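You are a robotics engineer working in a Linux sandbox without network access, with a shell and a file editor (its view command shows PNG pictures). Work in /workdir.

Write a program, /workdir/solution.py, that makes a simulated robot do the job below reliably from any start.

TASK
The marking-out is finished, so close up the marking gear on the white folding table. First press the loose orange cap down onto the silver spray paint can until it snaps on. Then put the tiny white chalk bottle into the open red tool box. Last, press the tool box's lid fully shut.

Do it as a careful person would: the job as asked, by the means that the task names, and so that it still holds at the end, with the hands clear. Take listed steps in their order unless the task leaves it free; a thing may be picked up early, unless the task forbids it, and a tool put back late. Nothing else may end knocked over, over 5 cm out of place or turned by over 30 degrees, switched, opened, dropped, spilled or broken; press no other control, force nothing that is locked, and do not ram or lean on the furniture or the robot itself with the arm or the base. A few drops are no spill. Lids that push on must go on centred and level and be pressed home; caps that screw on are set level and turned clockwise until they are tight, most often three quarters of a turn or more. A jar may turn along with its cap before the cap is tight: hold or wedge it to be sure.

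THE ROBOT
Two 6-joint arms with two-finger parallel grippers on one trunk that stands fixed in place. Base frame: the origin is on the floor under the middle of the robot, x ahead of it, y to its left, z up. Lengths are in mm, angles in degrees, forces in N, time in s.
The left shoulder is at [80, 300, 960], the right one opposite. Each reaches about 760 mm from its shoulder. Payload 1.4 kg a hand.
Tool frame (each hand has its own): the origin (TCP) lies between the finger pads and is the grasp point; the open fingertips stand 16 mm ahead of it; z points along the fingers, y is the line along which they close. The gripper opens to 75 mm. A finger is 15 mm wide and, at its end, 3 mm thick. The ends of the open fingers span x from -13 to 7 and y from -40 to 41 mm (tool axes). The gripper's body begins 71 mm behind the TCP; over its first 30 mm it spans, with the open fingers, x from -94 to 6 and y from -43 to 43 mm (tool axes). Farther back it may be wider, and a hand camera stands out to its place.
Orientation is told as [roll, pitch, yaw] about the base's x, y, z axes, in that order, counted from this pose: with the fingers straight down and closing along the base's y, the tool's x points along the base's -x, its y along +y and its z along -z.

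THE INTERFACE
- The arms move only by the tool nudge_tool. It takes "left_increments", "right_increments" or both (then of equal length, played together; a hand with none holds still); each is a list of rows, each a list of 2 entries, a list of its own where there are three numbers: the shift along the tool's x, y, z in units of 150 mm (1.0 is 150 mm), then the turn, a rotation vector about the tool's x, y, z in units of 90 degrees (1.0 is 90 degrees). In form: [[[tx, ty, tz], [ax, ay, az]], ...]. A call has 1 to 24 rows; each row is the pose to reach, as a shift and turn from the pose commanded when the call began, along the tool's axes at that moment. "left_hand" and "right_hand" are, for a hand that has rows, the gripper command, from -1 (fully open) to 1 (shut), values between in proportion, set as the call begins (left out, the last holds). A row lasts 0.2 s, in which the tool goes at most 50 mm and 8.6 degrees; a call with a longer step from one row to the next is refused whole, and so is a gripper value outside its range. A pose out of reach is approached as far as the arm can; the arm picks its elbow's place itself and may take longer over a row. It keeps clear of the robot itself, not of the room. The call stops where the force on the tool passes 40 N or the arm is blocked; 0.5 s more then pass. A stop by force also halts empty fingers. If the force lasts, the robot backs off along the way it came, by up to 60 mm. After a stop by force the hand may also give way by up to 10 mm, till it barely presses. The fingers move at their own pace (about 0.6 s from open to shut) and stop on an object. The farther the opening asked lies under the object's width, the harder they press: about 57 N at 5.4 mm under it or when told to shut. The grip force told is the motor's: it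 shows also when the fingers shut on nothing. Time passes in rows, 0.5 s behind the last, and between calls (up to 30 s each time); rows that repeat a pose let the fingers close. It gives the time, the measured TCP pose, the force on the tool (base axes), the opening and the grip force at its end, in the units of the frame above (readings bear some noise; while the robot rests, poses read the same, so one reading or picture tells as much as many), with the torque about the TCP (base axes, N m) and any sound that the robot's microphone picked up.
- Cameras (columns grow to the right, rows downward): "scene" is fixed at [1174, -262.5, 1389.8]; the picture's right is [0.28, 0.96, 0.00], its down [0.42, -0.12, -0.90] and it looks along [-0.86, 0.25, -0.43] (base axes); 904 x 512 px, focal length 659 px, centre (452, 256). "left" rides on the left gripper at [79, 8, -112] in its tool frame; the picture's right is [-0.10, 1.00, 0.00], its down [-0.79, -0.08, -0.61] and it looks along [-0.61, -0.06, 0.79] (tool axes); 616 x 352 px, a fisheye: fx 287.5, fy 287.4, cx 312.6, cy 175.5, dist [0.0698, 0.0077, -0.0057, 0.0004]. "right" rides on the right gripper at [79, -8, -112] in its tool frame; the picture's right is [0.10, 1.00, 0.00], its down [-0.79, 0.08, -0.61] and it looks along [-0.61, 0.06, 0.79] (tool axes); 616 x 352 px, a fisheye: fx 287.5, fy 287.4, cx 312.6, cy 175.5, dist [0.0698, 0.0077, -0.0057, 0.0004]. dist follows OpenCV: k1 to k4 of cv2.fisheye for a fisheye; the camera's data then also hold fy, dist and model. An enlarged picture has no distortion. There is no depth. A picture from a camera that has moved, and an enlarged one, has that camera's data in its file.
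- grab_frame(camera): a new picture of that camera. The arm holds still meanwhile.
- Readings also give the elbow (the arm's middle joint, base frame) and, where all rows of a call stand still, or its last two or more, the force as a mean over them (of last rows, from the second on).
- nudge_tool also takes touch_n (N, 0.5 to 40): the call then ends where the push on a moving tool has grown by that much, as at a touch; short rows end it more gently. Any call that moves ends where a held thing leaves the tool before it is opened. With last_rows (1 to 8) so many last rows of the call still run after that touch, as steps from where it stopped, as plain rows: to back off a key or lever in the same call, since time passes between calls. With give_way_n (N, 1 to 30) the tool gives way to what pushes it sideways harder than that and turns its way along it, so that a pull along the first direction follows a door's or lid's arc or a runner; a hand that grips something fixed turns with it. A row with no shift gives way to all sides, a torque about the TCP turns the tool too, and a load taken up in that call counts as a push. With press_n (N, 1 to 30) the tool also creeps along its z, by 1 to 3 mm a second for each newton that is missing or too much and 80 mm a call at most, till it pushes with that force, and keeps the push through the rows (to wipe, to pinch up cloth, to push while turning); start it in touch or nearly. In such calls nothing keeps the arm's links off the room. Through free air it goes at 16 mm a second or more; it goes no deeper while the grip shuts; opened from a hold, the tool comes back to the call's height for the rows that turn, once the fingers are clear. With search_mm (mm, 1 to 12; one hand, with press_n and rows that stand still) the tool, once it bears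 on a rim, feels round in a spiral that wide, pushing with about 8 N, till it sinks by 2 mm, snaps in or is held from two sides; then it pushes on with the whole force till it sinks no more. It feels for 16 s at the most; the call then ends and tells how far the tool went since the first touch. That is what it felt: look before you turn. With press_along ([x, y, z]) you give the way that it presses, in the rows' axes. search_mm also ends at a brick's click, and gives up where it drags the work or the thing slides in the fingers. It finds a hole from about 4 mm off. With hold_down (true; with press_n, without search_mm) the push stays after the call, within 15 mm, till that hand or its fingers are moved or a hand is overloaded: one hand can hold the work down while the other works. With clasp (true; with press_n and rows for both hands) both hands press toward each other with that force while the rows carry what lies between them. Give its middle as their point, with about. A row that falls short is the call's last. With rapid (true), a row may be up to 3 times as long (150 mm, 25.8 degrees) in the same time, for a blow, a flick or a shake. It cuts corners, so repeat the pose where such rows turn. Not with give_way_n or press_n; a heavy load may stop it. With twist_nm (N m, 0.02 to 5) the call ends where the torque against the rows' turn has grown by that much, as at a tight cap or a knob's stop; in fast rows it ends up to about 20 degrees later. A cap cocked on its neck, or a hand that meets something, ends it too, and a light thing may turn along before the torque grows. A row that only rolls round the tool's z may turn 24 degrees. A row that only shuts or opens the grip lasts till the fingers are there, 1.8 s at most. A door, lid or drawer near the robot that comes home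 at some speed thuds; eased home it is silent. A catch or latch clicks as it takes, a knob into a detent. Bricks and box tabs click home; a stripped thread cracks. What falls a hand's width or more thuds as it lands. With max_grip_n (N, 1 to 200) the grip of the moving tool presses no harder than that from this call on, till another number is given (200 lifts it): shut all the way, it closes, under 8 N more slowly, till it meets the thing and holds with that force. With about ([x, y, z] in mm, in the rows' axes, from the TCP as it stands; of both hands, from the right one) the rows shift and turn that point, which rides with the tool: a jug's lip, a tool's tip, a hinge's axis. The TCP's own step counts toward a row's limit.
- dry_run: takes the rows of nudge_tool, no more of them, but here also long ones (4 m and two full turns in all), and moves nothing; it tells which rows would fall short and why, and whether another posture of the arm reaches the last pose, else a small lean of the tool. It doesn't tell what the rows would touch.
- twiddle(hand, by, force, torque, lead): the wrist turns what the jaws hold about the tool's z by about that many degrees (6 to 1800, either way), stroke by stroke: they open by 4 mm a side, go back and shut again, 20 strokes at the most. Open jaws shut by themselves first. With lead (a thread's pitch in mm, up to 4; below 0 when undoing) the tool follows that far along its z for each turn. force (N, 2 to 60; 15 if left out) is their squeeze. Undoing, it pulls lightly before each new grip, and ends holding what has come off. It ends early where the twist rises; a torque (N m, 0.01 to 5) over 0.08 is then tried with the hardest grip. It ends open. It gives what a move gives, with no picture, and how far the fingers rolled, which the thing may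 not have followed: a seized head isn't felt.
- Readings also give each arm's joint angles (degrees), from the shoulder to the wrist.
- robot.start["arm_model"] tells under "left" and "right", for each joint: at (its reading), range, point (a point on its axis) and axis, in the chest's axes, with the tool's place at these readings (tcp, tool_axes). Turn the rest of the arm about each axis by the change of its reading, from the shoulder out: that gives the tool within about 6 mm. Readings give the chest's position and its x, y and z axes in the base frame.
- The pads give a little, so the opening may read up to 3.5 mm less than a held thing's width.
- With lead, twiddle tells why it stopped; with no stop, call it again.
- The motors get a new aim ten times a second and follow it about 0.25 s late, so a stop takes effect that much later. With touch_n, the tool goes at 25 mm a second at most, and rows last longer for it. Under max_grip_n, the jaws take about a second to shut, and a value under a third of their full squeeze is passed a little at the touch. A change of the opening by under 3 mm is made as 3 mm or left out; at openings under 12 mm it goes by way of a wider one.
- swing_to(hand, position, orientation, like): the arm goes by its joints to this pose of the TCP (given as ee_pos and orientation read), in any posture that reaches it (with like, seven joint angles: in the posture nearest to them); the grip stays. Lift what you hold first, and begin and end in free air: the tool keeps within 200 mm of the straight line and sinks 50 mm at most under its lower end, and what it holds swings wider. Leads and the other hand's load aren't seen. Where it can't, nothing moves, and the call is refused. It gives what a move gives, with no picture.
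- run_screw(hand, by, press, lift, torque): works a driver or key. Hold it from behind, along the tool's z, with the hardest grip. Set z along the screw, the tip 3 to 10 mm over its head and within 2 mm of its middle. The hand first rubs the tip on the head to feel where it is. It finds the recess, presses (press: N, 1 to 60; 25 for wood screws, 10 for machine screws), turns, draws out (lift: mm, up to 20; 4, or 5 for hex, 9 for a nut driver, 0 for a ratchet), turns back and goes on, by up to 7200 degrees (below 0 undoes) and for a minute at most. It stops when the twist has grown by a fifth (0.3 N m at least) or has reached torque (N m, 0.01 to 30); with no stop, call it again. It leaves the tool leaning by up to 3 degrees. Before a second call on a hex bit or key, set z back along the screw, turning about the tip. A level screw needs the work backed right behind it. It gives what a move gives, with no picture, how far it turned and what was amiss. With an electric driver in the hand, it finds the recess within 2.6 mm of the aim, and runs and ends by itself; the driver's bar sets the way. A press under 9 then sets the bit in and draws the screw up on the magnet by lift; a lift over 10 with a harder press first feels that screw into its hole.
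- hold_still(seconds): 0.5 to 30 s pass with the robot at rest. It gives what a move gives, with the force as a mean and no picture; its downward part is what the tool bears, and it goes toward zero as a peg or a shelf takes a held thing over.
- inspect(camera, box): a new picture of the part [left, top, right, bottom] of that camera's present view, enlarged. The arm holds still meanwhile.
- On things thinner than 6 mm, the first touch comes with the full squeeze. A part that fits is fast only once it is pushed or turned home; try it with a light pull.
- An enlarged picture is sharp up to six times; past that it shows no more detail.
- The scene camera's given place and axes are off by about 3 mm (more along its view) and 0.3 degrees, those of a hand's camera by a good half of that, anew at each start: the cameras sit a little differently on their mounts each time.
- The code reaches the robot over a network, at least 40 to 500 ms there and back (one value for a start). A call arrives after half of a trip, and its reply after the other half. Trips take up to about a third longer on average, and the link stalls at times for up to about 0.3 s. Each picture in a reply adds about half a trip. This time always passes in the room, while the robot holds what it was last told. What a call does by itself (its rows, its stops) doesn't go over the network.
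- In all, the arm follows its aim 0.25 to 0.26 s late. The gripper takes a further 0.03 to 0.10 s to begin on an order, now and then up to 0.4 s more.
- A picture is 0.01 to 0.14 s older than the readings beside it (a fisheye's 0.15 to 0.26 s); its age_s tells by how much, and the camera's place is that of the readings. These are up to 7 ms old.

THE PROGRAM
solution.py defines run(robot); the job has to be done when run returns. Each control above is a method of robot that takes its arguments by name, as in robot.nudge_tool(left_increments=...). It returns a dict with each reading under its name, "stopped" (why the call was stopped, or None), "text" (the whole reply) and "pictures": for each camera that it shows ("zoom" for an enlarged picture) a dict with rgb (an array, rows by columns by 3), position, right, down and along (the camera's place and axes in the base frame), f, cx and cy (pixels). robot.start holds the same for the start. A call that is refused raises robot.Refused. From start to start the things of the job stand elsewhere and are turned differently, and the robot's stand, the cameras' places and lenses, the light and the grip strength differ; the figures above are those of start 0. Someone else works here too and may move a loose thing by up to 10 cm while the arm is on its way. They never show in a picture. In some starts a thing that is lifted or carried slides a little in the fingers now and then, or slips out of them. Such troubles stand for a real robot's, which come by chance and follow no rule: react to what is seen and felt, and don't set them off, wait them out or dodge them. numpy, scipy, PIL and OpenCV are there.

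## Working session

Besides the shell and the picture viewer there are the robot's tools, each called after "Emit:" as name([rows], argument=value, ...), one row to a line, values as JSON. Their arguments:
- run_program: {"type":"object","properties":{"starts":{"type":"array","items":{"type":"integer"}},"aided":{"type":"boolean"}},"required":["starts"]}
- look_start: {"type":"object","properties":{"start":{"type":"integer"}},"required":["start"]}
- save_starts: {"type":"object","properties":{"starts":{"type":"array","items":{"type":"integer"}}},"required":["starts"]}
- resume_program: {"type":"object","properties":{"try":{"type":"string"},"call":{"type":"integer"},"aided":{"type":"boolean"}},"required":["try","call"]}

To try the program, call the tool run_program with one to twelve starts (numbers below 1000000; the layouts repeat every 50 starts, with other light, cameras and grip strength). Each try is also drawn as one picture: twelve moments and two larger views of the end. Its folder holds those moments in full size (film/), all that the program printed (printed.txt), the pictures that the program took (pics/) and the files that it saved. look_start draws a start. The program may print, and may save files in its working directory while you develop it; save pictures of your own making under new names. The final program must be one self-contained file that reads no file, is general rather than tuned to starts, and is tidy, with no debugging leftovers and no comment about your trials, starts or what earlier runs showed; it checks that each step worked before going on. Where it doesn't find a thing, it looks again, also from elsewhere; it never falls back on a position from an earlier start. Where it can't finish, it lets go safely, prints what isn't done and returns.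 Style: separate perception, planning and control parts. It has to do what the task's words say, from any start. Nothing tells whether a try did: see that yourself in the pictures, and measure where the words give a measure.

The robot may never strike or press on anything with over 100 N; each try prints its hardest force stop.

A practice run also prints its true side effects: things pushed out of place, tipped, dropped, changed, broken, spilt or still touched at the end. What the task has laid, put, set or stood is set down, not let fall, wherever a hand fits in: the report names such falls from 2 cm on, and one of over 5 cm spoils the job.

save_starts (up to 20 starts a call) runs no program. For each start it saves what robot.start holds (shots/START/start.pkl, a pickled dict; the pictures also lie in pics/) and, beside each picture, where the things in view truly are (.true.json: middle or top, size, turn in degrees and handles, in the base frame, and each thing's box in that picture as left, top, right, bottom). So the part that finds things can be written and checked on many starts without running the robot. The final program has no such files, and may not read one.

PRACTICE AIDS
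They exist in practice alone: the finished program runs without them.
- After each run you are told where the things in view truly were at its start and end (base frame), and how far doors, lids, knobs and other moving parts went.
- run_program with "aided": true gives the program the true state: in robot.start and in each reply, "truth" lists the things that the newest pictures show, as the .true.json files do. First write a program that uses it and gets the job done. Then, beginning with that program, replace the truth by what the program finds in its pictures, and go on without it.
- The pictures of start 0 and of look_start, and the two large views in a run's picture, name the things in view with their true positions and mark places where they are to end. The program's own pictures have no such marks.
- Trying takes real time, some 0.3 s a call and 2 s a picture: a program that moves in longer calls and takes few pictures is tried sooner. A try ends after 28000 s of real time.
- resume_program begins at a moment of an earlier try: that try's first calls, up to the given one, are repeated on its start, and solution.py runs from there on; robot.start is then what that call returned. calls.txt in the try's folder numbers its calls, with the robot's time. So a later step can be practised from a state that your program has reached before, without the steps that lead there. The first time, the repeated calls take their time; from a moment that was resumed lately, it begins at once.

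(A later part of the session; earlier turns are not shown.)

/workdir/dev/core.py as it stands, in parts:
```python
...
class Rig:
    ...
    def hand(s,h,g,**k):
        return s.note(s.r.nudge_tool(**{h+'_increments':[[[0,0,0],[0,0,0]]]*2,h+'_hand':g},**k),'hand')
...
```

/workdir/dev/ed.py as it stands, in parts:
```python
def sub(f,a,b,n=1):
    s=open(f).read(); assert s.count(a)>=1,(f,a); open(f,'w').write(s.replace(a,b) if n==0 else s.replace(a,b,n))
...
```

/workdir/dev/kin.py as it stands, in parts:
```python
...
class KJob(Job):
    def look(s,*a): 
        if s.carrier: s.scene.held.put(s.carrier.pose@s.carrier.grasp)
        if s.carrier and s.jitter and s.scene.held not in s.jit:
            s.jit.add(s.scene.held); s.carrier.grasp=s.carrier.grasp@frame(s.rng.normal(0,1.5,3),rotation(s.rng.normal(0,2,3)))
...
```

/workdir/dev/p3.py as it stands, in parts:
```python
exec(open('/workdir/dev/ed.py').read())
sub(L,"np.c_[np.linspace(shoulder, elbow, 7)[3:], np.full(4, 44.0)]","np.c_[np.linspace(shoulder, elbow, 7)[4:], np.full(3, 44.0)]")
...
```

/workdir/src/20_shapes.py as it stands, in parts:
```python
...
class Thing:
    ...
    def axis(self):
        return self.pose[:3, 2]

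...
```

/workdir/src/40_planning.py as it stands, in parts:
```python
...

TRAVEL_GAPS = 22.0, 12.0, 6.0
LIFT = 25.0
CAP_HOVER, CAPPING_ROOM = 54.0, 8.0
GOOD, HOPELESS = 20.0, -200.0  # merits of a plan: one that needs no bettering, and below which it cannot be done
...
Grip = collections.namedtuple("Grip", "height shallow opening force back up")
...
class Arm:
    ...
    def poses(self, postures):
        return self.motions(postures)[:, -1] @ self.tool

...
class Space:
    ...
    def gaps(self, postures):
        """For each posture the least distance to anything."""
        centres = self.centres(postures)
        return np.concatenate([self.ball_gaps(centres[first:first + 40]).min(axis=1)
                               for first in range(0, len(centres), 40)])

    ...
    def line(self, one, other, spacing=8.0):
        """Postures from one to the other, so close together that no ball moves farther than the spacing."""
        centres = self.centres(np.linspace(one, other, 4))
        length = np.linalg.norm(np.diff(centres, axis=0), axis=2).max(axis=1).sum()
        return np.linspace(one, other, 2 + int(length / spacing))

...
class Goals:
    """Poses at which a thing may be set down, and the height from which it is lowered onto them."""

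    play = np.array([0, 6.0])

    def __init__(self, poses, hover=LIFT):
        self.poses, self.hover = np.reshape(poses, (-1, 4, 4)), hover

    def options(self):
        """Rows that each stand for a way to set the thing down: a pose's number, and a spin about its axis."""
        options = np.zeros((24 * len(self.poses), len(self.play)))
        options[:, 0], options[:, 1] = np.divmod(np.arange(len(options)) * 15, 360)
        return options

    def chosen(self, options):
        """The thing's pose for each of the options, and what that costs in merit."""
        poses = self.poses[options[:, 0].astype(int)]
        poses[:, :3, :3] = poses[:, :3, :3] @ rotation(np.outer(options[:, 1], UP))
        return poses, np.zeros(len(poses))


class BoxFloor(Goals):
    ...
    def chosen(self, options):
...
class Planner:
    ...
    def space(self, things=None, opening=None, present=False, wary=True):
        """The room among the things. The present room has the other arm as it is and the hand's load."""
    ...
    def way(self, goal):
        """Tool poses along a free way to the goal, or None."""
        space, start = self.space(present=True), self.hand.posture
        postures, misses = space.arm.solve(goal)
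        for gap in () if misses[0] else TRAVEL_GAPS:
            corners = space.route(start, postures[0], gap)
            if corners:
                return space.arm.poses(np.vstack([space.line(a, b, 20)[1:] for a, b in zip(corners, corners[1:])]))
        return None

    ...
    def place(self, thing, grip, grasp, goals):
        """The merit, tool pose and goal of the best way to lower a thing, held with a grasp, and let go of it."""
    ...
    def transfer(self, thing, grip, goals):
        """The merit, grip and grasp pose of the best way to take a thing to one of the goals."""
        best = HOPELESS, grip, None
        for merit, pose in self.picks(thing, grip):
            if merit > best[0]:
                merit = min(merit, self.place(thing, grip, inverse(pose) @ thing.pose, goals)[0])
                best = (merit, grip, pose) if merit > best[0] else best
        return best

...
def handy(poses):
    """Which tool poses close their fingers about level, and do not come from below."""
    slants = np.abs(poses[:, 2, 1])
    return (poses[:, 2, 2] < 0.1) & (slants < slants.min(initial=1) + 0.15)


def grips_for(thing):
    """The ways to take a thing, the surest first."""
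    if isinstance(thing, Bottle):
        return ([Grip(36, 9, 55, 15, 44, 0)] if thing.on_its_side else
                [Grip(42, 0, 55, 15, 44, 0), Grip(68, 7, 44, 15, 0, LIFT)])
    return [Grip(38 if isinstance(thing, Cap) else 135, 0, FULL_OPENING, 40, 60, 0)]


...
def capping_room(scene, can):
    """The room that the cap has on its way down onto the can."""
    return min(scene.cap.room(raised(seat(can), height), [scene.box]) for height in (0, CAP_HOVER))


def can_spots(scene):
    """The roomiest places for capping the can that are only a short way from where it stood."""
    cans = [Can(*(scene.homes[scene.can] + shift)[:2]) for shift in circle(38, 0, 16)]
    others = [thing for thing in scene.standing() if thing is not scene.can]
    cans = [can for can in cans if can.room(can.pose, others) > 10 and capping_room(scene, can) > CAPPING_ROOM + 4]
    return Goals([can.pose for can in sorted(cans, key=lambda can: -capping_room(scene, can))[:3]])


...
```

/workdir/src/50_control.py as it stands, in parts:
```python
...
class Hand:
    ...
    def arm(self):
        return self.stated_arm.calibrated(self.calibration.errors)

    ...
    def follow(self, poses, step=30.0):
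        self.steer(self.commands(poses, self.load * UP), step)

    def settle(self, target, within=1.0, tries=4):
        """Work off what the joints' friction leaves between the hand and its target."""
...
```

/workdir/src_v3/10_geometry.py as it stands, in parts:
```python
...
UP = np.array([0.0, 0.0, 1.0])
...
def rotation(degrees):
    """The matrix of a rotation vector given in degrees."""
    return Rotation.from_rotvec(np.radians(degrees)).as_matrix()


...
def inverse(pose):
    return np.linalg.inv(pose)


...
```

```bash
cd /workdir && cat src/50_control.py src/60_job.py
```

```text
# =============================================================================================
# Control
# =============================================================================================

class Trouble(Exception):
    """A step did not go as planned."""


class Link:
    """The robot, with its latest readings and all the sounds heard so far."""

    def __init__(self, robot):
        self.robot, self.readings, self.sounds = robot, robot.start, ""

    def call(self, name, **arguments):
        try:
            reply = getattr(self.robot, name)(**arguments)
        except self.robot.Refused as refusal:
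            raise Trouble(f"{name} was refused: {refusal}") from None
        if "left_ee_pos" in reply:
            self.readings = reply
        self.sounds += str(reply.get("heard") or "")
        return reply


class Hand:
    """One arm. Its poses are true ones: the readings corrected by what its camera has shown of their errors."""

    STILL = [[0, 0, 0], [0, 0, 0]]
    MOST_ROWS = 24

    def __init__(self, link, side):
        start = link.robot.start
        self.link, self.side = link, side
        self.stated_arm = Arm(start["arm_model"][side], frame(start["chest position"], np.array(start["chest axes"]).T))
        self.calibration = Calibration([1.0, 1.0, 1.0, 2.5, 2.0, 4.0, 8, 8, 8], [0.2, 0.2, 0.2, 0.5, 0.5, 0.7, 1, 1, 1])
        self.command = self.stated_pose
        self.grasp = self.grip = None
        self.load, self.shunned = 0.0, []
        self.first_pose = self.pose
        self.first_view = self.view(start["pictures"][side])

    def reading(self, name):
        return self.link.readings[f"{self.side}_{name}"]

    @property
    def arm(self):
        return self.stated_arm.calibrated(self.calibration.errors)

    @property
    def misplacement(self):
        """The motion from the stated to the true tool pose."""
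        return self.arm.poses(self.posture)[0] @ inverse(self.stated_arm.poses(self.posture)[0])

    def commands(self, poses, force, lever=(0, 0, 0)):
        """What to command for true poses at which the hand pushes with a force at a point of the tool frame."""
        poses = np.asarray(poses)
        postures = self.arm.solve(poses)[0]
        strained = postures + self.arm.give(postures, poses[:, :3, :3] @ lever + poses[:, :3, 3], force)
        return self.stated_arm.poses(strained) @ inverse(self.arm.poses(postures)) @ poses

    @property
    def stated_pose(self):
        angles = Rotation.from_euler("xyz", self.reading("orientation"), degrees=True)
        return frame(self.reading("ee_pos"), angles.as_matrix() @ FINGERS_DOWN)

    @property
    def pose(self):
        return self.misplacement @ self.stated_pose

    @property
    def posture(self):
        return np.array(self.reading("joint angles"))[self.stated_arm.moving]

    @property
    def opening(self):
        return self.reading("grip_width")

    def trouble(self, what, pose=None):
        """A trouble to raise. Later plans keep away from the pose at which it came."""
        self.shunned.append(self.pose if pose is None else pose)
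        return Trouble(f"the {self.side} hand {what}")

    def view(self, picture=None, balls=np.zeros((0, 4))):
        picture = picture or self.link.call("grab_frame", camera=self.side)["pictures"][self.side]
        pose = self.pose
        return View(picture, self.calibration, self.misplacement, pose[:3, 3], self.arm.modes(self.posture),
                    [(pose, solid) for solid in gripper_solids(self.opening)], balls)

    def nudge(self, rows, **options):
        return self.link.call("nudge_tool", **{f"{self.side}_increments": rows}, **options)

    def steer(self, commands, step):
        """Lead the commanded pose through poses at step mm a row. Raises Trouble if the arm stops early."""
        way = [self.command, *commands]
        spans = np.array([apart(one, other) for one, other in zip(way, way[1:])])
        ends = np.r_[0, np.cumsum(np.maximum(spans[:, 0] / step, spans[:, 1] / min(7.0, step / 2)) + 1e-6)]
        count = int(np.ceil(ends[-1]))
        places = np.interp(np.arange(1, count + 1) * ends[-1] / count, ends, np.arange(len(way))) - 1e-9
        targets = np.array([between(way[int(p)], way[int(p) + 1], p % 1) for p in places])
        for first in range(0, count, self.MOST_ROWS):
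            batch = targets[first:first + self.MOST_ROWS]
            rows = [[(s[:3, 3] / 150).tolist(), (rotation_vector(s[:3, :3]) / 90).tolist()]
                    for s in inverse(self.command) @ batch]
            reply = self.nudge(rows)
            stopped = reply["stopped"] or ("out of reach" if "out of reach" in reply["text"] else None)
            self.command = self.stated_pose if stopped else batch[-1]
            if stopped:
                raise self.trouble(f"was stopped: {stopped}")

    def follow(self, poses, step=30.0):
        self.steer(self.commands(poses, self.load * UP), step)

    def settle(self, target, within=1.0, tries=4):
        """Work off what the joints' friction leaves between the hand and its target."""
        for _ in range(tries):
            across, upright = np.split(np.abs(target[:3, 3] - self.pose[:3, 3]), [2])
            if max(np.linalg.norm(across), upright[0] / 2, apart(self.pose, target)[1] / 1.5) < within:
                return
            if apart(self.command, self.commands([self.pose], self.load * UP)[0])[0] > 42:
                self.follow([self.pose], 15.0)
                raise self.trouble("is held up by something")
            self.steer([self.command @ between(np.eye(4), inverse(self.pose) @ target, 0.8)], 15.0)

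    def go(self, target, step=8.0):
        self.follow([target], step)
        self.settle(target)

    def press(self, pose, lever, sound, least, most):
        """Push straight down at a point of the tool frame, ever harder, with the least force at least and until the sound.

        The push ends early if the arm stops, or sinks with nothing under it. Returns whether the sound was heard.
        """
        aim = pose.copy()
        with contextlib.suppress(Trouble):
            for force in np.arange(2.0, most + 1, 3.0):
                self.steer(self.commands([aim], -force * UP, lever), 12.0)
                aim[:2, 3] += 0.7 * (pose[:2, 3] - self.pose[:2, 3])
                DBG("press", force, self.pose[:3, 3] - pose[:3, 3], self.link.sounds)
                if (sound in self.link.sounds and force >= least) or self.pose[2, 3] < pose[2, 3] - 9:
                    break
        self.follow([raised(pose, self.pose[2, 3] - pose[2, 3])], 8.0)
        return sound in self.link.sounds

    def set_opening(self, opening, force=200):
        command = float(np.clip(1 - 2 * opening / FULL_OPENING, -1, 1))
        self.nudge([self.STILL], max_grip_n=force, **{f"{self.side}_hand": command})


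# =============================================================================================
# The job
# =============================================================================================

class Job:
    """The three steps. Each may be begun again after a trouble, from whatever state the things are in."""

    ATTEMPTS = 6

    def __init__(self, robot):
        self.link, self.scene = Link(robot), Scene()
        self.hands = [Hand(self.link, side) for side in ("left", "right")]
        self.planners = {hand: Planner(self.scene, hand, self.other(hand)) for hand in self.hands}
        self.fixed = Calibration([3, 3, 3, 0.3, 0.3, 0.3], [0.3, 0.3, 0.3, 0.03, 0.03, 0.03])
        self.handled = set()

    def other(self, hand):
        return self.hands[1 - self.hands.index(hand)]

    @property
    def carrier(self):
        return next((hand for hand in self.hands if hand.grasp is not None), None)

    # ---- Looking ----

    def hand_view(self, hand, picture=None):
        other = self.other(hand)
        return hand.view(picture, arm_balls(other, other.posture))

    def fixed_view(self, picture=None):
        """A view from the fixed camera, enlarged to the part of the table that matters."""
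        balls = np.vstack([arm_balls(hand, hand.posture) for hand in self.hands])
        if picture is None:
            box = working_window(self.fixed_view(self.link.robot.start["pictures"]["scene"]), self.scene)
            picture = self.link.call("inspect", camera="scene", box=box)["pictures"]["zoom"]
        place, (shift, turn) = np.array(picture["position"]), np.split(self.fixed.errors, 2)
        return View(picture, self.fixed, frame(shift) @ turned_about(place, turn), place + shift, np.eye(6), balls=balls)

    def all_views(self):
        hand = self.carrier
        if hand is not None:
            self.check_hold(hand)
            self.scene.held.put(hand.pose @ hand.grasp)
        return [self.fixed_view(), *(self.hand_view(hand) for hand in self.hands)]

    def learn(self, views):
        """Correct the hands' poses, and the grasp of a held thing, from views that have been aligned."""
        scene, hand = self.scene, self.carrier
        if hand is not None:
            own = views[1 + self.hands.index(hand)]
            scene.held.put(own.correction() @ hand.pose @ hand.grasp)
            if scene.measure_held(own, views):
                hand.grasp = inverse(own.correction() @ hand.pose) @ scene.held.pose
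        for view in views:
            if agreement(view, scene.standing(), scene.carried()) > 0.3:
                view.calibration.learn(view)

    def observe(self, play):
        """Take views with all cameras and bring the scene up to date. Returns them, and the things that moved."""
        views = self.all_views()
        if self.scene.box in self.handled:
            self.scene.measure_lid(views)
        return views, self.scene.update(views, play)

    def look(self):
        """Correct all that is known, and make sure that the things are where they were."""
        views, moved = self.observe(2.0)
        self.learn(views)
        if moved:
            raise Trouble(f"the {moved[0].name} is not where it was")

    def survey(self, *needed):
        """Look over the table from ever new places until the box, the can and the needed things are found."""
        scene = self.scene
        points, weights = search_points(scene)
        for _ in range(4):
            for hand in self.hands:
                self.rise(hand)
            for hand in self.hands:
                pose, sight = self.planners[hand].lookout(points, weights)
                if pose is not None:
                    self.travel(hand, pose)
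                weights = weights * (1 - 0.85 * sight)
            views, _ = self.observe(6.0)
            for thing in scene.things:
                if thing in scene.lost:
                    fallen = thing.lying() if thing in self.handled and thing in (scene.cap, scene.bottle) else []
                    scene.search(thing, views, [type(thing)(0, 0), *fallen], scene.zone())
            self.learn(views)
            missing = scene.lost.intersection([scene.box, scene.can, *needed])
            if not missing:
                return
        raise Trouble("not found: " + ", ".join(thing.name for thing in missing))

    def need(self, thing):
        if self.scene.lost.intersection([self.scene.box, self.scene.can, thing]):
            self.survey(thing)

    def find_box(self):
        """Find the box before anything moves."""
        scene, pictures = self.scene, self.link.robot.start["pictures"]
        views = [self.fixed_view(pictures["scene"]), *(self.hand_view(hand, pictures[hand.side]) for hand in self.hands)]
        for _ in range(3):
            scene.search(scene.box, views, [], BOX_ZONE)
            if scene.box not in scene.lost:
                return self.learn(views)
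        raise Trouble("not found: tool box")

    # ---- Moving ----

    def travel(self, hand, goal):
        way = self.planners[hand].way(goal)
        if way is None:
            raise hand.trouble("has no free way", goal)
        hand.follow(way)
        hand.settle(goal, 2.0, 1)

    def rise(self, hand):
        pose = self.planners[hand].rise()
        if pose is not None and apart(pose, hand.pose)[0] > 10:
            hand.follow([pose], 20.0)

    def park(self, hand):
        pose = self.planners[hand].parking()
        if apart(pose, hand.pose)[0] > 25:
            self.travel(hand, pose)

    def best_hand(self, *plans):
        """The hand whose planner gives the plan of most merit, and the rest of that plan; None if neither can.

        Further kinds of plan are tried only as long as none has been good.
        """
        most, best = HOPELESS, None
        for plan in plans:
            for hand, planner in self.planners.items() if most < GOOD else ():
                merit, *rest = plan(planner)
                DBG("plan", hand.side, [round(float(merit), 1)], rest)
                if merit > most:
                    most, best = merit, (hand, *rest)
        return best

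    # ---- Handling ----

    def check_hold(self, hand):
        thing = self.scene.held
        if hand.opening < 0.8 * thing.radius:
            self.scene.held, hand.grasp, hand.load = None, None, 0.0
            self.scene.lost.add(thing)
            raise Trouble(f"the {thing.name} is not in the fingers")

    def pick_up(self, thing, goals):
        """Take a thing in a way that lets it be lowered onto one of the goals. Returns whether there is one."""
        plan = self.best_hand(*(functools.partial(Planner.transfer, thing=thing, grip=grip, goals=goals)
                                for grip in grips_for(thing)))
        if plan is None:
            return False
        hand, grip, pose = plan
        relative = inverse(thing.pose) @ pose
        self.park(self.other(hand))
        hand.set_opening(grip.opening)
        self.travel(hand, backed(pose, 70))
        for distance in (35, 0):
            self.look()
            hand.go(backed(thing.pose @ relative, distance))
        self.handled.add(thing)
        self.scene.held_from = thing.pose
        hand.set_opening(0, grip.force)
        self.scene.held, hand.grasp, hand.grip = thing, inverse(hand.pose) @ thing.pose, grip
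        hand.load = thing.weight
        self.check_hold(hand)
        hand.follow([self.planners[hand].lift()], 8.0)
        self.look()
        return True

    def bring(self, support, goals):
        """Bring the held thing to just above one of the goals, which go with the support if it is seen to be off.

        Returns the tool pose that has it on the goal, or None if the hand cannot get it there as it is held.
        """
        hand = self.carrier
        merit, pose, goal = self.planners[hand].place(self.scene.held, hand.grip, hand.grasp, goals)
        DBG("place", round(merit, 1), goal)
        if merit <= HOPELESS:
            return None
        relative = inverse(support.pose) @ goal
        self.park(self.other(hand))
        self.travel(hand, raised(pose, goals.hover))
        self.look()
        return self.lower(hand, pose, support, relative, goals.hover)

    def lower(self, hand, pose, support, relative, hover):
        """Come down from the hover height with the held thing true over its place on the support."""
        for height in (hover / 2, 6.0):
            pose = holding(pose, hand.grasp, support.pose @ relative)
            hand.go(raised(pose, height), 6.0)
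            self.look()
        return holding(pose, hand.grasp, support.pose @ relative)

    def release(self, hand):
        """Open the fingers and draw them back from a thing that rests on something."""
        self.check_hold(hand)
        self.scene.held.put(hand.pose @ hand.grasp)
        self.scene.held = hand.grasp = None
        hand.set_opening(hand.grip.opening)
        hand.follow([retreated(hand.pose, hand.grip)], 10.0)

    def set_down(self, goals):
        """Set the held thing down on one of the goals, on the table or in the box."""
        hand, thing = self.carrier, self.scene.held
        pose = self.bring(self.scene.box, goals)
        if pose is None:
            raise Trouble(f"there is no way to set the {thing.name} down")
        hand.load = 0.0
        hand.follow([raised(pose, -3.0)], 3.0)
        resting = pose @ hand.grasp
        self.release(hand)
        thing.put(resting)
        self.look()

    def move(self, thing, goals):
        """Take a thing and set it down on one of the goals. Returns whether there is a way to."""
        taken = self.pick_up(thing, goals)
        if taken:
            self.set_down(goals)
        return taken

    def press_on(self, thing, points, sound, least):
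        """Press with the shut fingertips on one of the points of a thing. Returns whether the sound was heard."""
        plan = self.best_hand(lambda planner: planner.press(points, [thing]))
        if plan is None:
            raise Trouble(f"there is no way to press on the {thing.name}")
        hand, pose = plan
        relative = inverse(thing.pose) @ pose
        self.park(self.other(hand))
        hand.set_opening(0, 20)
        self.travel(hand, raised(pose, 35))
        self.look()
        pose = thing.pose @ relative
        hand.go(raised(pose, 6))
        heard = hand.press(pose, FINGERTIP, sound, least, 32)
        hand.follow([raised(pose, 35)], 10.0)
        return heard

    # ---- The steps ----

    def fetch_cap(self):
        """Take the cap so that it can go on the can. If need be, first stand it up or make room round the can."""
        scene = self.scene
        if scene.held is scene.can:
            self.set_down(can_spots(scene))
        for _ in range(4):
            roomy = capping_room(scene, scene.can) > CAPPING_ROOM
            if roomy and self.pick_up(scene.cap, Goals(seat(scene.can), CAP_HOVER)):
                return
            if scene.cap.axis[2] > 0.7:
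                moved = self.move(scene.can, can_spots(scene)) or self.move(scene.cap, cap_spots(scene))
            else:
                moved = self.move(scene.cap, cap_spots(scene)) or self.move(scene.cap, cap_spots(scene, lying=True))
            if not moved:
                break
        raise Trouble("there is no way to bring the cap onto the can")

    def seat_cap(self):
        """Centre the held cap over the can, press it down and let go of it."""
        scene, hand = self.scene, self.carrier
        roomy = capping_room(scene, scene.can) > CAPPING_ROOM
        pose = self.bring(scene.can, Goals(seat(scene.can), CAP_HOVER)) if roomy else None
        if pose is None:
            self.set_down(cap_spots(scene))
            raise Trouble("the cap had to be gripped anew")
        for _ in range(3):
            hand.settle(raised(pose, 5.0), 0.7, 10)
            if hand.press(pose, (0, 0, 0), "snap", 0, 26):
                break
            hand.go(raised(pose, CAP_HOVER / 2))
            self.look()
            pose = self.lower(hand, pose, scene.can, inverse(scene.can.pose) @ seat(scene.can), CAP_HOVER)
        else:
            hand.go(pose)
        self.release(hand)

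    @property
    def cap_snapped(self):
        return self.link.sounds.rfind("snap") > self.link.sounds.rfind("pop")

    def cap_can(self):
        scene = self.scene
        if not self.cap_snapped:
            self.need(scene.cap)
            if scene.held is not scene.cap and scene.cap.foot[2] > TABLE_Z + CAN_SHOULDER / 2:
                self.press_on(scene.cap, [scene.cap.foot + CAP_HEIGHT * UP], "snap", 0)
            else:
                if scene.held is not scene.cap:
                    self.fetch_cap()
                self.seat_cap()
        if not self.cap_snapped:
            raise Trouble("the cap did not snap on")
        if scene.cap in scene.things:
            scene.join_cap_and_can()
        self.look()

    @property
    def bottle_stowed(self):
        return self.scene.held is not self.scene.bottle and self.scene.box.contains(self.scene.bottle)

    def stow_bottle(self):
        scene = self.scene
        box, bottle = scene.box, scene.bottle
        if not self.bottle_stowed:
            self.need(bottle)
        if not self.bottle_stowed:
            if scene.held is not bottle and not self.pick_up(bottle, BoxFloor(box, bottle)):
                raise Trouble("there is no way to bring the bottle into the box")
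            self.set_down(BoxFloor(box, bottle))
        if not self.bottle_stowed:
            raise Trouble("the bottle is not in the box")
        scene.forget(bottle)

    def lower_lid(self):
        box = self.scene.box
        plan = self.best_hand(Planner.pinch_lid, Planner.take_handle)
        if plan is None:
            raise Trouble("there is no way to take hold of the lid")
        hand, plan = plan
        gripped, loose = inverse(box.pose) @ plan.gripped, inverse(box.pose) @ plan.loose
        self.park(self.other(hand))
        hand.set_opening(plan.opening)
        self.travel(hand, backed(plan.gripped[0], 50))
        self.look()
        self.handled.add(box)
        try:
            hand.go(box.pose @ gripped[0])
            hand.set_opening(0, plan.force)
            if hand.opening < 2:
                raise hand.trouble("missed the lid")
            hand.follow(box.pose @ gripped[1:3], 5.0)
            self.observe(2.0)
            hand.follow(box.pose @ gripped[3:], 6.0)
            hand.set_opening(plan.release)
            hand.follow(box.pose @ loose, 6.0)
        except Trouble:
            hand.set_opening(plan.opening)
            hand.follow([backed(hand.pose, 50)], 6.0)
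            raise
        box.angle = 0.0
        self.rise(hand)

    def shut_lid(self):
        scene = self.scene
        if scene.box.angle > 20:
            self.lower_lid()
            self.look()
            if scene.box.angle > 20:
                raise Trouble("the lid is still open")
        caught = self.press_on(scene.box, lid_spots(scene.box), "click", 14)
        self.look()
        if scene.box.angle > (4 if caught else 1.5):
            raise Trouble("the lid is not fully shut")

    def persist(self, step):
        """Do a step; after a trouble look at everything again and go on from there."""
        for attempt in range(self.ATTEMPTS):
            try:
                if attempt:
                    self.survey()
                return step()
            except Trouble as trouble:
                print(f"{step.__name__}: {trouble}")
                self.take_stock()
        raise Trouble("it went wrong too often")

    def take_stock(self):
        """After a trouble: note a thing that has left the fingers, let go of a cap that is fast on the can, and look."""
        with contextlib.suppress(Trouble):
            if self.carrier is not None:
                self.check_hold(self.carrier)
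            if self.scene.held is self.scene.cap and self.cap_snapped:
                self.release(self.carrier)
        with contextlib.suppress(Trouble):
            self.look()

    def clear_away(self):
        """Set down what is still held, and take both hands away from the things."""
        self.scene.forget(*self.scene.lost - {self.scene.box})
        with contextlib.suppress(Trouble):
            if self.scene.held is not None:
                self.set_down(Goals(self.scene.held_from))
        for hand in self.hands:
            with contextlib.suppress(Trouble):
                self.rise(hand)
                self.park(hand)


def run(robot):
    job = Job(robot)
    steps = [("press the cap onto the can", job.cap_can),
             ("put the chalk bottle into the tool box", job.stow_bottle),
             ("press the lid shut", job.shut_lid)]
    try:
        job.find_box()
        while steps:
            job.persist(steps[0][1])
            steps.pop(0)
    except Trouble as trouble:
        print(f"Stopped: {trouble}. Not done: {'; '.join(step[0] for step in steps)}.")
    job.clear_away()
```

```bash
cd /workdir && sed -n 280,350p src/40_planning.py; cat dev/kin.py; cat dev/dbg.py; cat mk.sh; cat dev/ed.py
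```

```text
    def chosen(self, options):
        """The thing's pose for each of the options, and what that costs in merit."""
        poses = self.poses[options[:, 0].astype(int)]
        poses[:, :3, :3] = poses[:, :3, :3] @ rotation(np.outer(options[:, 1], UP))
        return poses, np.zeros(len(poses))


class BoxFloor(Goals):
    """Anywhere on the box's floor. Where room is short, the thing may be let go leaning, or a little above it."""

    play = np.array([0, 8.0, 18, 18, 6, 6, 7])

    def __init__(self, box, thing):
        middles = carry(box.pose, lattice((-50, 50, 3), (-130, 130, 5), (BOX_FLOOR, BOX_FLOOR, 1)))
        poses = [one.pose for one in thing.lying()[::2]] if thing.on_its_side else [type(thing)(0, 0).pose]
        super().__init__([shifted(pose, middle - TABLE_Z * UP - pose[:3, 2] * [1, 1, 0] * thing.height / 2)
                          for middle in middles for pose in poses])
        self.box, self.thing = box, thing

    def chosen(self, options):
        poses, _ = super().chosen(options)
        shifts, leans = (np.c_[options[:, first:first + 2], np.zeros(len(poses))] for first in (2, 4))
        heights = np.minimum(np.abs(options[:, 6]), 35)
        middles = poses[:, :3, 3] + poses[:, :3, 2] * self.thing.height / 2 + shifts
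        poses[:, :3, :3] = rotation(leans) @ poses[:, :3, :3]
        extents = self.thing.extents(poses[:, :3, 2] @ self.box.pose[:3, :3])
        middles[:, 2] = TABLE_Z + BOX_FLOOR + extents[:, 2] + heights
        poses[:, :3, 3] = middles - poses[:, :3, 2] * self.thing.height / 2
        reaches = np.abs(carry(inverse(self.box.pose), middles)) + extents
        excess = (reaches[:, :2] - [BOX_HALF_DEPTH - 14, BOX_HALF_WIDTH - 14]).max(axis=1)
        return poses, (0.2 * np.linalg.norm(leans, axis=1) + 0.15 * heights + np.maximum(heights - 12, 0)
                       + (excess > 0) * (excess - 2 * HOPELESS))


class Planner:
    """Chooses poses and ways for one hand. Plans assume that the other arm is parked; ways take it as it is."""

    def __init__(self, scene, hand, other):
        self.scene, self.hand, self.other = scene, hand, other
        self.side = np.sign(hand.arm.points[0, 1])

    def parking(self, side=None):
        side = side or self.side
        return aimed([260, side * 325, 1065], -side * 15, 32)

    def space(self, things=None, opening=None, present=False, wary=True):
        """The room among the things. The present room has the other arm as it is and the hand's load."""
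        scene, other = self.scene, self.other
        fixed = [TABLE, *TRUNK]
        if wary:
            fixed += clutter(scene.box) + ([unsurveyed(scene.box)] if scene.can in scene.lost else [])
        solids = [(np.eye(4), solid) for solid in fixed]
        solids += [part for thing in (self.others() if things is None else things) for part in thing.obstacles()]
        posture = other.posture if present else other.arm.solve(self.parking(-self.side))[0]
        balls = hand_balls(self.hand.opening if opening is None else opening)
        if present and self.hand.grasp is not None:
            balls = np.vstack([balls, scene.held.skin(self.hand.grasp)])
        return Space(self.hand.arm, balls, solids, arm_balls(other, posture))

    def others(self, *things):
        """The obstacles besides the given things. A lost box still counts where it was."""
        return [thing for thing in dict.fromkeys([self.scene.box, *self.scene.standing()]) if thing not in things]

    def rated(self, spaces, tracks, least_gap=3.0):
        """The merit of each track of poses, each pose in its own space; the more hopeless the more is amiss.

        Room and slack in the joints count for it, and nearness to a pose that has given trouble against it.
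        """
        tracks = np.asarray(tracks)
        gaps, slacks, merits = np.full((3, len(tracks)), 40.0)
        alive, postures = np.arange(len(tracks)), None
"""Kinematic dry run of the whole job with true things (no pictures)."""
import sys; sys.path.insert(0,'/workdir')
import devlib
from devlib import *
class Fake:
    class Refused(Exception): pass
    def __init__(s,st):
        s.start=st; s.r={k:v for k,v in st.items() if k!='pictures'}; s.A=arms(st); s.job=None; s.rows=0
        for h in s.A:
            q=np.array(st[h+'_joint angles'])[s.A[h].moving]; s.set(h,q)
        s.start=dict(st,**s.r)
    def set(s,h,q):
        P=s.A[h].poses(q)[0]; j=np.zeros(7); j[s.A[h].moving]=q
        s.r.update({h+'_joint angles':j,h+'_ee_pos':P[:3,3],h+'_orientation':Rotation.from_matrix(P[:3,:3]@FINGERS_DOWN).as_euler('xyz',degrees=True)})
    def nudge_tool(s,**a):
        h='left' if 'left_increments' in a else 'right'; hand=s.job.hands[h=='right']; text=''
        A=copy.copy(s.A[h]); A.limits=A.limits+[-6.5,6.5]
        q=np.array(s.r[h+'_joint angles'])[A.moving]
        for t,r in a[h+'_increments']:
            q,ok=A.solve(hand.command@frame(np.array(t)*150,rotation(np.array(r)*90)),q); q=q[0]; s.rows+=1
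            if ok[0]>0: text='out of reach'; break
        s.set(h,q)
        if h+'_hand' in a:
            w=(1-a[h+'_hand'])*37.5
            if w==0: w={40:66,15:33,2.5:5,8.0:17}.get(a['max_grip_n'],0)
            s.r[h+'_grip_width']=w
        return dict(s.r,stopped=None,text=text)
class KJob(Job):
    def look(s,*a): 
        if s.carrier: s.scene.held.put(s.carrier.pose@s.carrier.grasp)
        if s.carrier and s.jitter and s.scene.held not in s.jit:
            s.jit.add(s.scene.held); s.carrier.grasp=s.carrier.grasp@frame(s.rng.normal(0,1.5,3),rotation(s.rng.normal(0,2,3)))
    def observe(s,play):
        for t in s.scene.things:
            if t in s.scene.lost: t.state=s.T[t.name].state.copy(); s.scene.homes.setdefault(t,t.foot)
        s.scene.lost=set(); return [],[]
    def learn(s,v): pass
    def find_box(s): s.scene.box.state=s.T['tool box'].state.copy(); s.scene.lost.discard(s.scene.box)
    def travel(s,hand,goal):
        t=time.process_time(); r=s.link.robot.rows
        try: Job.travel(s,hand,goal)
        finally: s.times.append((round(time.process_time()-t,1),s.link.robot.rows-r,hand.side[0],goal[:3,3].round().astype(int).tolist()))
def press(self,pose,lever,sound,least,most):
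    self.follow([pose]); self.link.sounds+=sound; return True
Hand.press=press
def one(n,jitter=True,change=None,verbose=False):
    st,T=load_start(n%50); rb=Fake(st); job=KJob(rb); rb.job=job; job.T=T; job.times=[]; job.jitter=jitter; job.jit=set(); job.rng=np.random.default_rng(n)
    if change: change(T,job.rng)
    plans=[]
    devlib.DBG=lambda tag,*a: plans.append(f"{a[0][0]}{max(a[1]):.0f}"+(f"/h{a[2][0].height}" if isinstance(a[2][0],Grip) else '')) if tag=='plan' else plans.append(f"P{a[0]:.0f}"+('' if a[1] is None else f"(z{a[1][2,3]-740:.0f},t{np.degrees(np.arccos(min(a[1][2,2],1))):.0f})")) if tag=='place' else None
    t=time.process_time(); out=[]
    devlib.print=lambda *a: out.append(' '.join(a))
    devlib.Job=lambda r: job
    try: devlib.run(rb)
    finally: devlib.Job=Job
    print(n,f"{time.process_time()-t:.0f}s rows {rb.rows}",' '.join(plans),[x for x in job.times if x[0]>3 or verbose],*out,flush=True)
    return job
if __name__=='__main__':
    for n in map(int,sys.argv[1:]): one(n)

import pickle as _pickle, time as _time
np.set_printoptions(precision=1,suppress=True,linewidth=200)
LOG=[];TRUTH={};_F=open('debug.txt','w');_T0=_time.time();SNAPS=[];CAL={}
NAMES={'cap':'marking paint cap','can':'marking paint can','bottle':'chalk bottle','tool box':'tool box'}
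def _w(*a): print(f"[{len(LOG)} {_time.process_time():.0f}s]",*a,file=_F,flush=True)
_call=Link.call
def _logged(self,name,**a):
    r=_call(self,name,**a)
    for t in r.get('truth',[]) or []: TRUTH[t['name']]=t
    LOG.append((name,{k:(v if 'increments' not in k else [len(v),v[-1]]) for k,v in a.items()},dict(r)))
    if r.get('heard') or r.get('stopped'): _w('EVENT',r.get('heard'),r.get('stopped'))
    for k in('left_hand','right_hand'):
        if k in a: _w('grip',k,round(a[k],2),r[k[:-4]+'grip_width'],r[k[:-4]+'finger_force'],r[k[:-4]+'ee_pos'])
    return r
Link.call=_logged
def DBG(tag,*a):
    if tag in('box','found','check','held','joint'):
        thing,found,views,scene=a
        if found is None: return _w(tag,thing.name,None)
        t=TRUTH.get(NAMES[thing.name]);mid=found.middle if thing.name!='tool box' else found.foot+[0,0,61]
        if isinstance(thing,CappedCan): mid=found.foot+[0,0,102.5]
        ev=[evidence(v,found,scene.standing()+scene.carried() if tag!='held' else ()) for v in views]
        _w(tag,thing.name,found.state,'err',mid-t['centre'] if t else '',' '.join(f"{e/max(s,.01):.2f}({s:.1f})" for e,s in ev),*([f'{apart(v.correction()@frame(v.pivot),frame(v.pivot))[0]:.0f}/{apart(v.correction(),np.eye(4))[1]:.1f}'+('!' if v.doubt is v.calibration.first_doubt else '') for v in views] if thing.name=='tool box' else []))
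        if tag=='joint' and thing.name=='cap' and t and 'marking paint can' in TRUTH: _w('   relative err',(mid-t['centre'])-(scene.can.middle-TRUTH['marking paint can']['centre']),'true off',np.array(t['centre'])-TRUTH['marking paint can']['centre'])
        SNAPS.append((len(LOG),tag,thing.name,found.state.copy(),[(v.assumed,v.correction()) for v in views])); CAL[len(LOG)]=([v.state.copy() for v in views],[type(t).__name__ for t in scene.things])
    elif tag=='plan':
        def f(x):
            if isinstance(x,np.ndarray): return f"{x[:3,3]} z{x[:3,2].round(2).tolist()}"
            if isinstance(x,LidPlan): return f(x.gripped[0])+f(x.gripped[-1])+f(x.loose[-1])
            return x
        _w(tag,a[0],a[1],*map(f,a[2]))
    else: _w(tag,*a)
_print=print
_run=run
def run(robot):
    for t in robot.start.get('truth',[]): TRUTH[t['name']]=t
    try: _run(robot)
    finally: _pickle.dump((dict(robot.start),LOG),open('log.pkl','wb'));_pickle.dump(SNAPS,open('snaps.pkl','wb'));_pickle.dump(CAL,open('cal.pkl','wb'));_w('end')
#!/bin/sh
cd /workdir && cat src/[1-6]*.py dev/dbg.py > solution.py && python -m pyflakes solution.py 2>/dev/null; python -m py_compile solution.py
def sub(f,a,b,n=1):
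    s=open(f).read(); assert s.count(a)>=1,(f,a); open(f,'w').write(s.replace(a,b) if n==0 else s.replace(a,b,n))
G='/workdir/src/10_geometry.py';S='/workdir/src/20_shapes.py';P='/workdir/src/30_perception.py';J='/workdir/src/60_job.py';C='/workdir/src/50_control.py';L='/workdir/src/40_planning.py'
```

```bash
cd /workdir && cp -r src src_v4 && python - <<'EOF'
exec(open('/workdir/dev/ed.py').read())
sub(L,'''    """Poses at which a thing may be set down, and the height from which it is lowered onto them."""

    play = np.array([0, 6.0])

    def __init__(self, poses, hover=LIFT):
        self.poses, self.hover = np.reshape(poses, (-1, 4, 4)), hover

    def options(self):
        """Rows that each stand for a way to set the thing down: a pose's number, and a spin about its axis."""
        options = np.zeros((24 * len(self.poses), len(self.play)))
        options[:, 0], options[:, 1] = np.divmod(np.arange(len(options)) * 15, 360)
        return options
''','''    """Poses at which a thing may be set down, the height it is lowered from, and how far it may be spun."""

    play = np.array([0, 6.0])

    def __init__(self, poses, hover=LIFT, spin=180):
        self.poses, self.hover, self.spin = np.reshape(poses, (-1, 4, 4)), hover, spin

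    def options(self):
        """Rows that each stand for a way to set the thing down: a pose's number, and a spin about its axis."""
        options = list(itertools.product(range(len(self.poses)), range(-self.spin, self.spin + 1, 15)))
        return np.pad(np.array(options, float).reshape(-1, 2), ((0, 0), (0, len(self.play) - 2)))
''')
sub(L,"rotation(np.outer(options[:, 1], UP))","rotation(np.outer(np.clip(options[:, 1], -self.spin, self.spin), UP))")
sub(L,"key=lambda can: -capping_room(scene, can))[:3]])","key=lambda can: -capping_room(scene, can))[:3]], spin=15)")
sub(L,"np.minimum(np.abs(options[:, 6]), 35)","np.minimum(np.abs(options[:, 6]), 30)")
sub(L,"0.15 * heights + np.maximum(heights - 12, 0)","0.15 * heights + 0.3 * np.maximum(heights - 12, 0)")
sub(L,'''                merit = min(merit, self.place(thing, grip, inverse(pose) @ thing.pose, goals)[0])
''','''                merits = merit, self.place(thing, grip, inverse(pose) @ thing.pose, goals)[0]
                merit = min(merits) - 0.3 * max(GOOD - max(merits), 0)
''')
sub(L,"Grip(68, 7, 44, 15, 0, LIFT)","Grip(67, 3, 44, 15, 0, LIFT)")
sub(L,'''        """Tool poses along a free way to the goal, or None."""''','''        """Tool poses along a free way to the goal, as a roomy leg and the narrow one that may follow; or None."""''')
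sub(L,'''                return space.arm.poses(np.vstack([space.line(a, b, 20)[1:] for a, b in zip(corners, corners[1:])]))
''','''                postures = np.vstack([space.line(a, b, 20)[1:] for a, b in zip(corners, corners[1:])])
                roomy = np.flatnonzero(space.gaps(postures) > NARROW_GAP)
                return np.split(space.arm.poses(postures), [roomy[-1] + 1 if len(roomy) else len(postures)])
''')
sub(L,"TRAVEL_GAPS = 22.0, 12.0, 6.0\n","TRAVEL_GAPS, NARROW_GAP = (22.0, 12.0, 6.0), 18.0\n")
sub(J,'''        hand.follow(way)
        hand.settle(goal, 2.0, 1)
''','''        roomy, narrow = way
        hand.follow(roomy)
        if len(narrow):
            hand.settle(roomy[-1], 2.0, 1)
            self.look()
            hand.follow(narrow, 12.0)
        hand.settle(goal, 2.0, 1)
''')
EOF
cat devlib.py | head -60; OMP_NUM_THREADS=1 timeout 500 python dev/kin.py 2 9 0 1
```

```text
import glob,pickle,json,os,sys
_src=''.join(open(f).read() for f in sorted(glob.glob('/workdir/src/[1-6]*.py')))
exec(compile(_src,'src','exec'),globals())
np.set_printoptions(precision=1,suppress=True,linewidth=170)
def tool_of(o,h): return frame(o[h+'_ee_pos'],Rotation.from_euler('xyz',o[h+'_orientation'],degrees=True).as_matrix()@FINGERS_DOWN)
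def true_things(T):
    out={}
    for n,C in (('marking paint cap',Cap),('marking paint can',Can),('chalk bottle',Bottle)):
        if n in T: out[C.name]=C(*T[n]['centre'][:2])
    if 'tool box' in T:
        t=T['tool box'];out['tool box']=ToolBox(*t['centre'][:2],t['yaw']+90)
    return out
def load_start(s):
    d=pickle.load(open(f'/workdir/shots/{s}/start.pkl','rb'));T={}
    for c in ('scene','left','right'):
        for t in json.load(open(f'/workdir/shots/{s}/pics/000_{c}.true.json'))['things']: T.setdefault(t['name'],t)
    return d,true_things(T)
def draw(view,things,k=1.5,others=(),gamma=.8,text=''):
    im=cv2.resize(np.clip(255*(view.image/255)**gamma,0,255).astype(np.uint8),None,fx=k,fy=k,interpolation=cv2.INTER_CUBIC)
    for t in things:
        c=Contour(view,t,[*things,*others])
        if len(c)<1: continue
        o,s=c.match(view,2)
        for u,oo,ss in zip(c.pixels,o,s):
            cv2.circle(im,tuple(np.round(((u+.5)*k-.5)*8).astype(int).tolist()),7,(0,255,0) if ss>3 and abs(oo)<1.2 else (255,0,255),-1,cv2.LINE_AA,3)
    cv2.putText(im,text,(4,16),0,.5,(255,255,0),1)
    return im
def sheet(ims,cols,path='/workdir/view/a.png'):
    h=max(i.shape[0] for i in ims);w=max(i.shape[1] for i in ims)
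    ims=[np.pad(i,((0,h-i.shape[0]),(0,w-i.shape[1]),(0,0))) for i in ims];ims+=[ims[0]*0]*(-len(ims)%cols)
    cv2.imwrite(path,np.vstack([np.hstack(ims[i:i+cols]) for i in range(0,len(ims),cols)])[...,::-1])
def load_log(run):
    return pickle.load(open(f'/workdir/runs/{run}/log.pkl','rb'))
def hand_views(run,side):
    st,L=load_log(run);rd=st;out=[];TR={}
    for i,(n,a,r) in enumerate(L):
        if 'left_ee_pos' in r: rd=r
        for t in r.get('truth',[]) or []: TR[t['name']]=t
        if n=='grab_frame' and a['camera']==side:
            tool=tool_of(rd,side);out.append((i,View(r['pictures'][side],[(tool,x) for x in gripper_solids(rd[side+'_grip_width'])],tool[:3,3]),dict(TR),rd))
    return out

def DBG(*a): pass
def bare(p): return View(p,Calibration([1]*6,[1]*6),np.eye(4),np.array(p['position']),np.eye(6))
def arms(d):
    ch=frame(d['chest position'],np.array(d['chest axes']).T)
    return {s:Arm(d['arm_model'][s],ch) for s in('left','right')}
def arm_balls_d(d,A,side):
    sp=Space(A[side],np.eye(4),hand_balls(d[side+'_grip_width']),[]);b=np.c_[sp.centres(np.array(d[side+'_joint angles'])[A[side].moving])[0],sp.radii];return b[b[:,3]>=9]
def views_of(d,pics,A):
    B={s:arm_balls_d(d,A,s) for s in A};out=[]
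    for c,p in pics.items():
        if c in A:
            tool=tool_of(d,c);out.append(View(p,(5,3),pivot=tool[:3,3],screens=[(tool,x) for x in gripper_solids(d[c+'_grip_width'])],balls=B['left' if c=='right' else 'right']))
        else: out.append(View(p,(3,.3),balls=np.vstack(list(B.values()))))
    return out
import time
def load_run(run):
    d=sorted(glob.glob(f'/workdir/runs/{run}*'))[0]
    st,log=pickle.load(open(d+'/log.pkl','rb')); return st,log,pickle.load(open(d+'/snaps.pkl','rb'))
2 26s rows 584 l-200/h135 r-200/h135 l14/h38 r12/h38 P23(z0,t0) l10/h135 r16/h135 P24(z0,t0) l29/h38 r-200/h38 P29(z166,t0) l-200/h42 r-200/h42 l11/h67 r5/h67 P16(z23,t23) l-784 r-805 l7 r25 l32 r33 [(4.9, 26, 'l', [328, -117, 832]), (7.5, 50, 'l', [570, 12, 851])]
9 24s rows 422 l29/h135 r27/h135 P30(z0,t0) l30/h38 r28/h38 P28(z166,t0) l-200/h42 r-200/h42 l-200/h67 r8/h67 P7(z25,t7) l-887 r-873 l11 r13 l26 r30 [(9.2, 44, 'r', [655, -158, 858]), (4.3, 57, 'r', [405, -64, 957])]
0 11s rows 312 l20/h38 r19/h38 P34(z166,t0) l24/h42 r30/h42 P30(z5,t0) l-231 r34 l34 r37 []
1 8s rows 341 l18/h38 r26/h38 P26(z166,t0) l23/h42 r21/h42 P24(z5,t0) l-238 r23 l36 r36 []
```

```bash
cd /workdir && ./mk.sh && python - <<'EOF'
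import sys; sys.path.insert(0,'/workdir')
from devlib import *
g=Goals([]); o=g.options(); print(o.shape); 
try: print(g.chosen(o)[0].shape, handy(g.chosen(o)[0]))
except Exception as e: print('ERR',e)
EOF
```

```text
(0, 2)
(0, 4, 4) []
```

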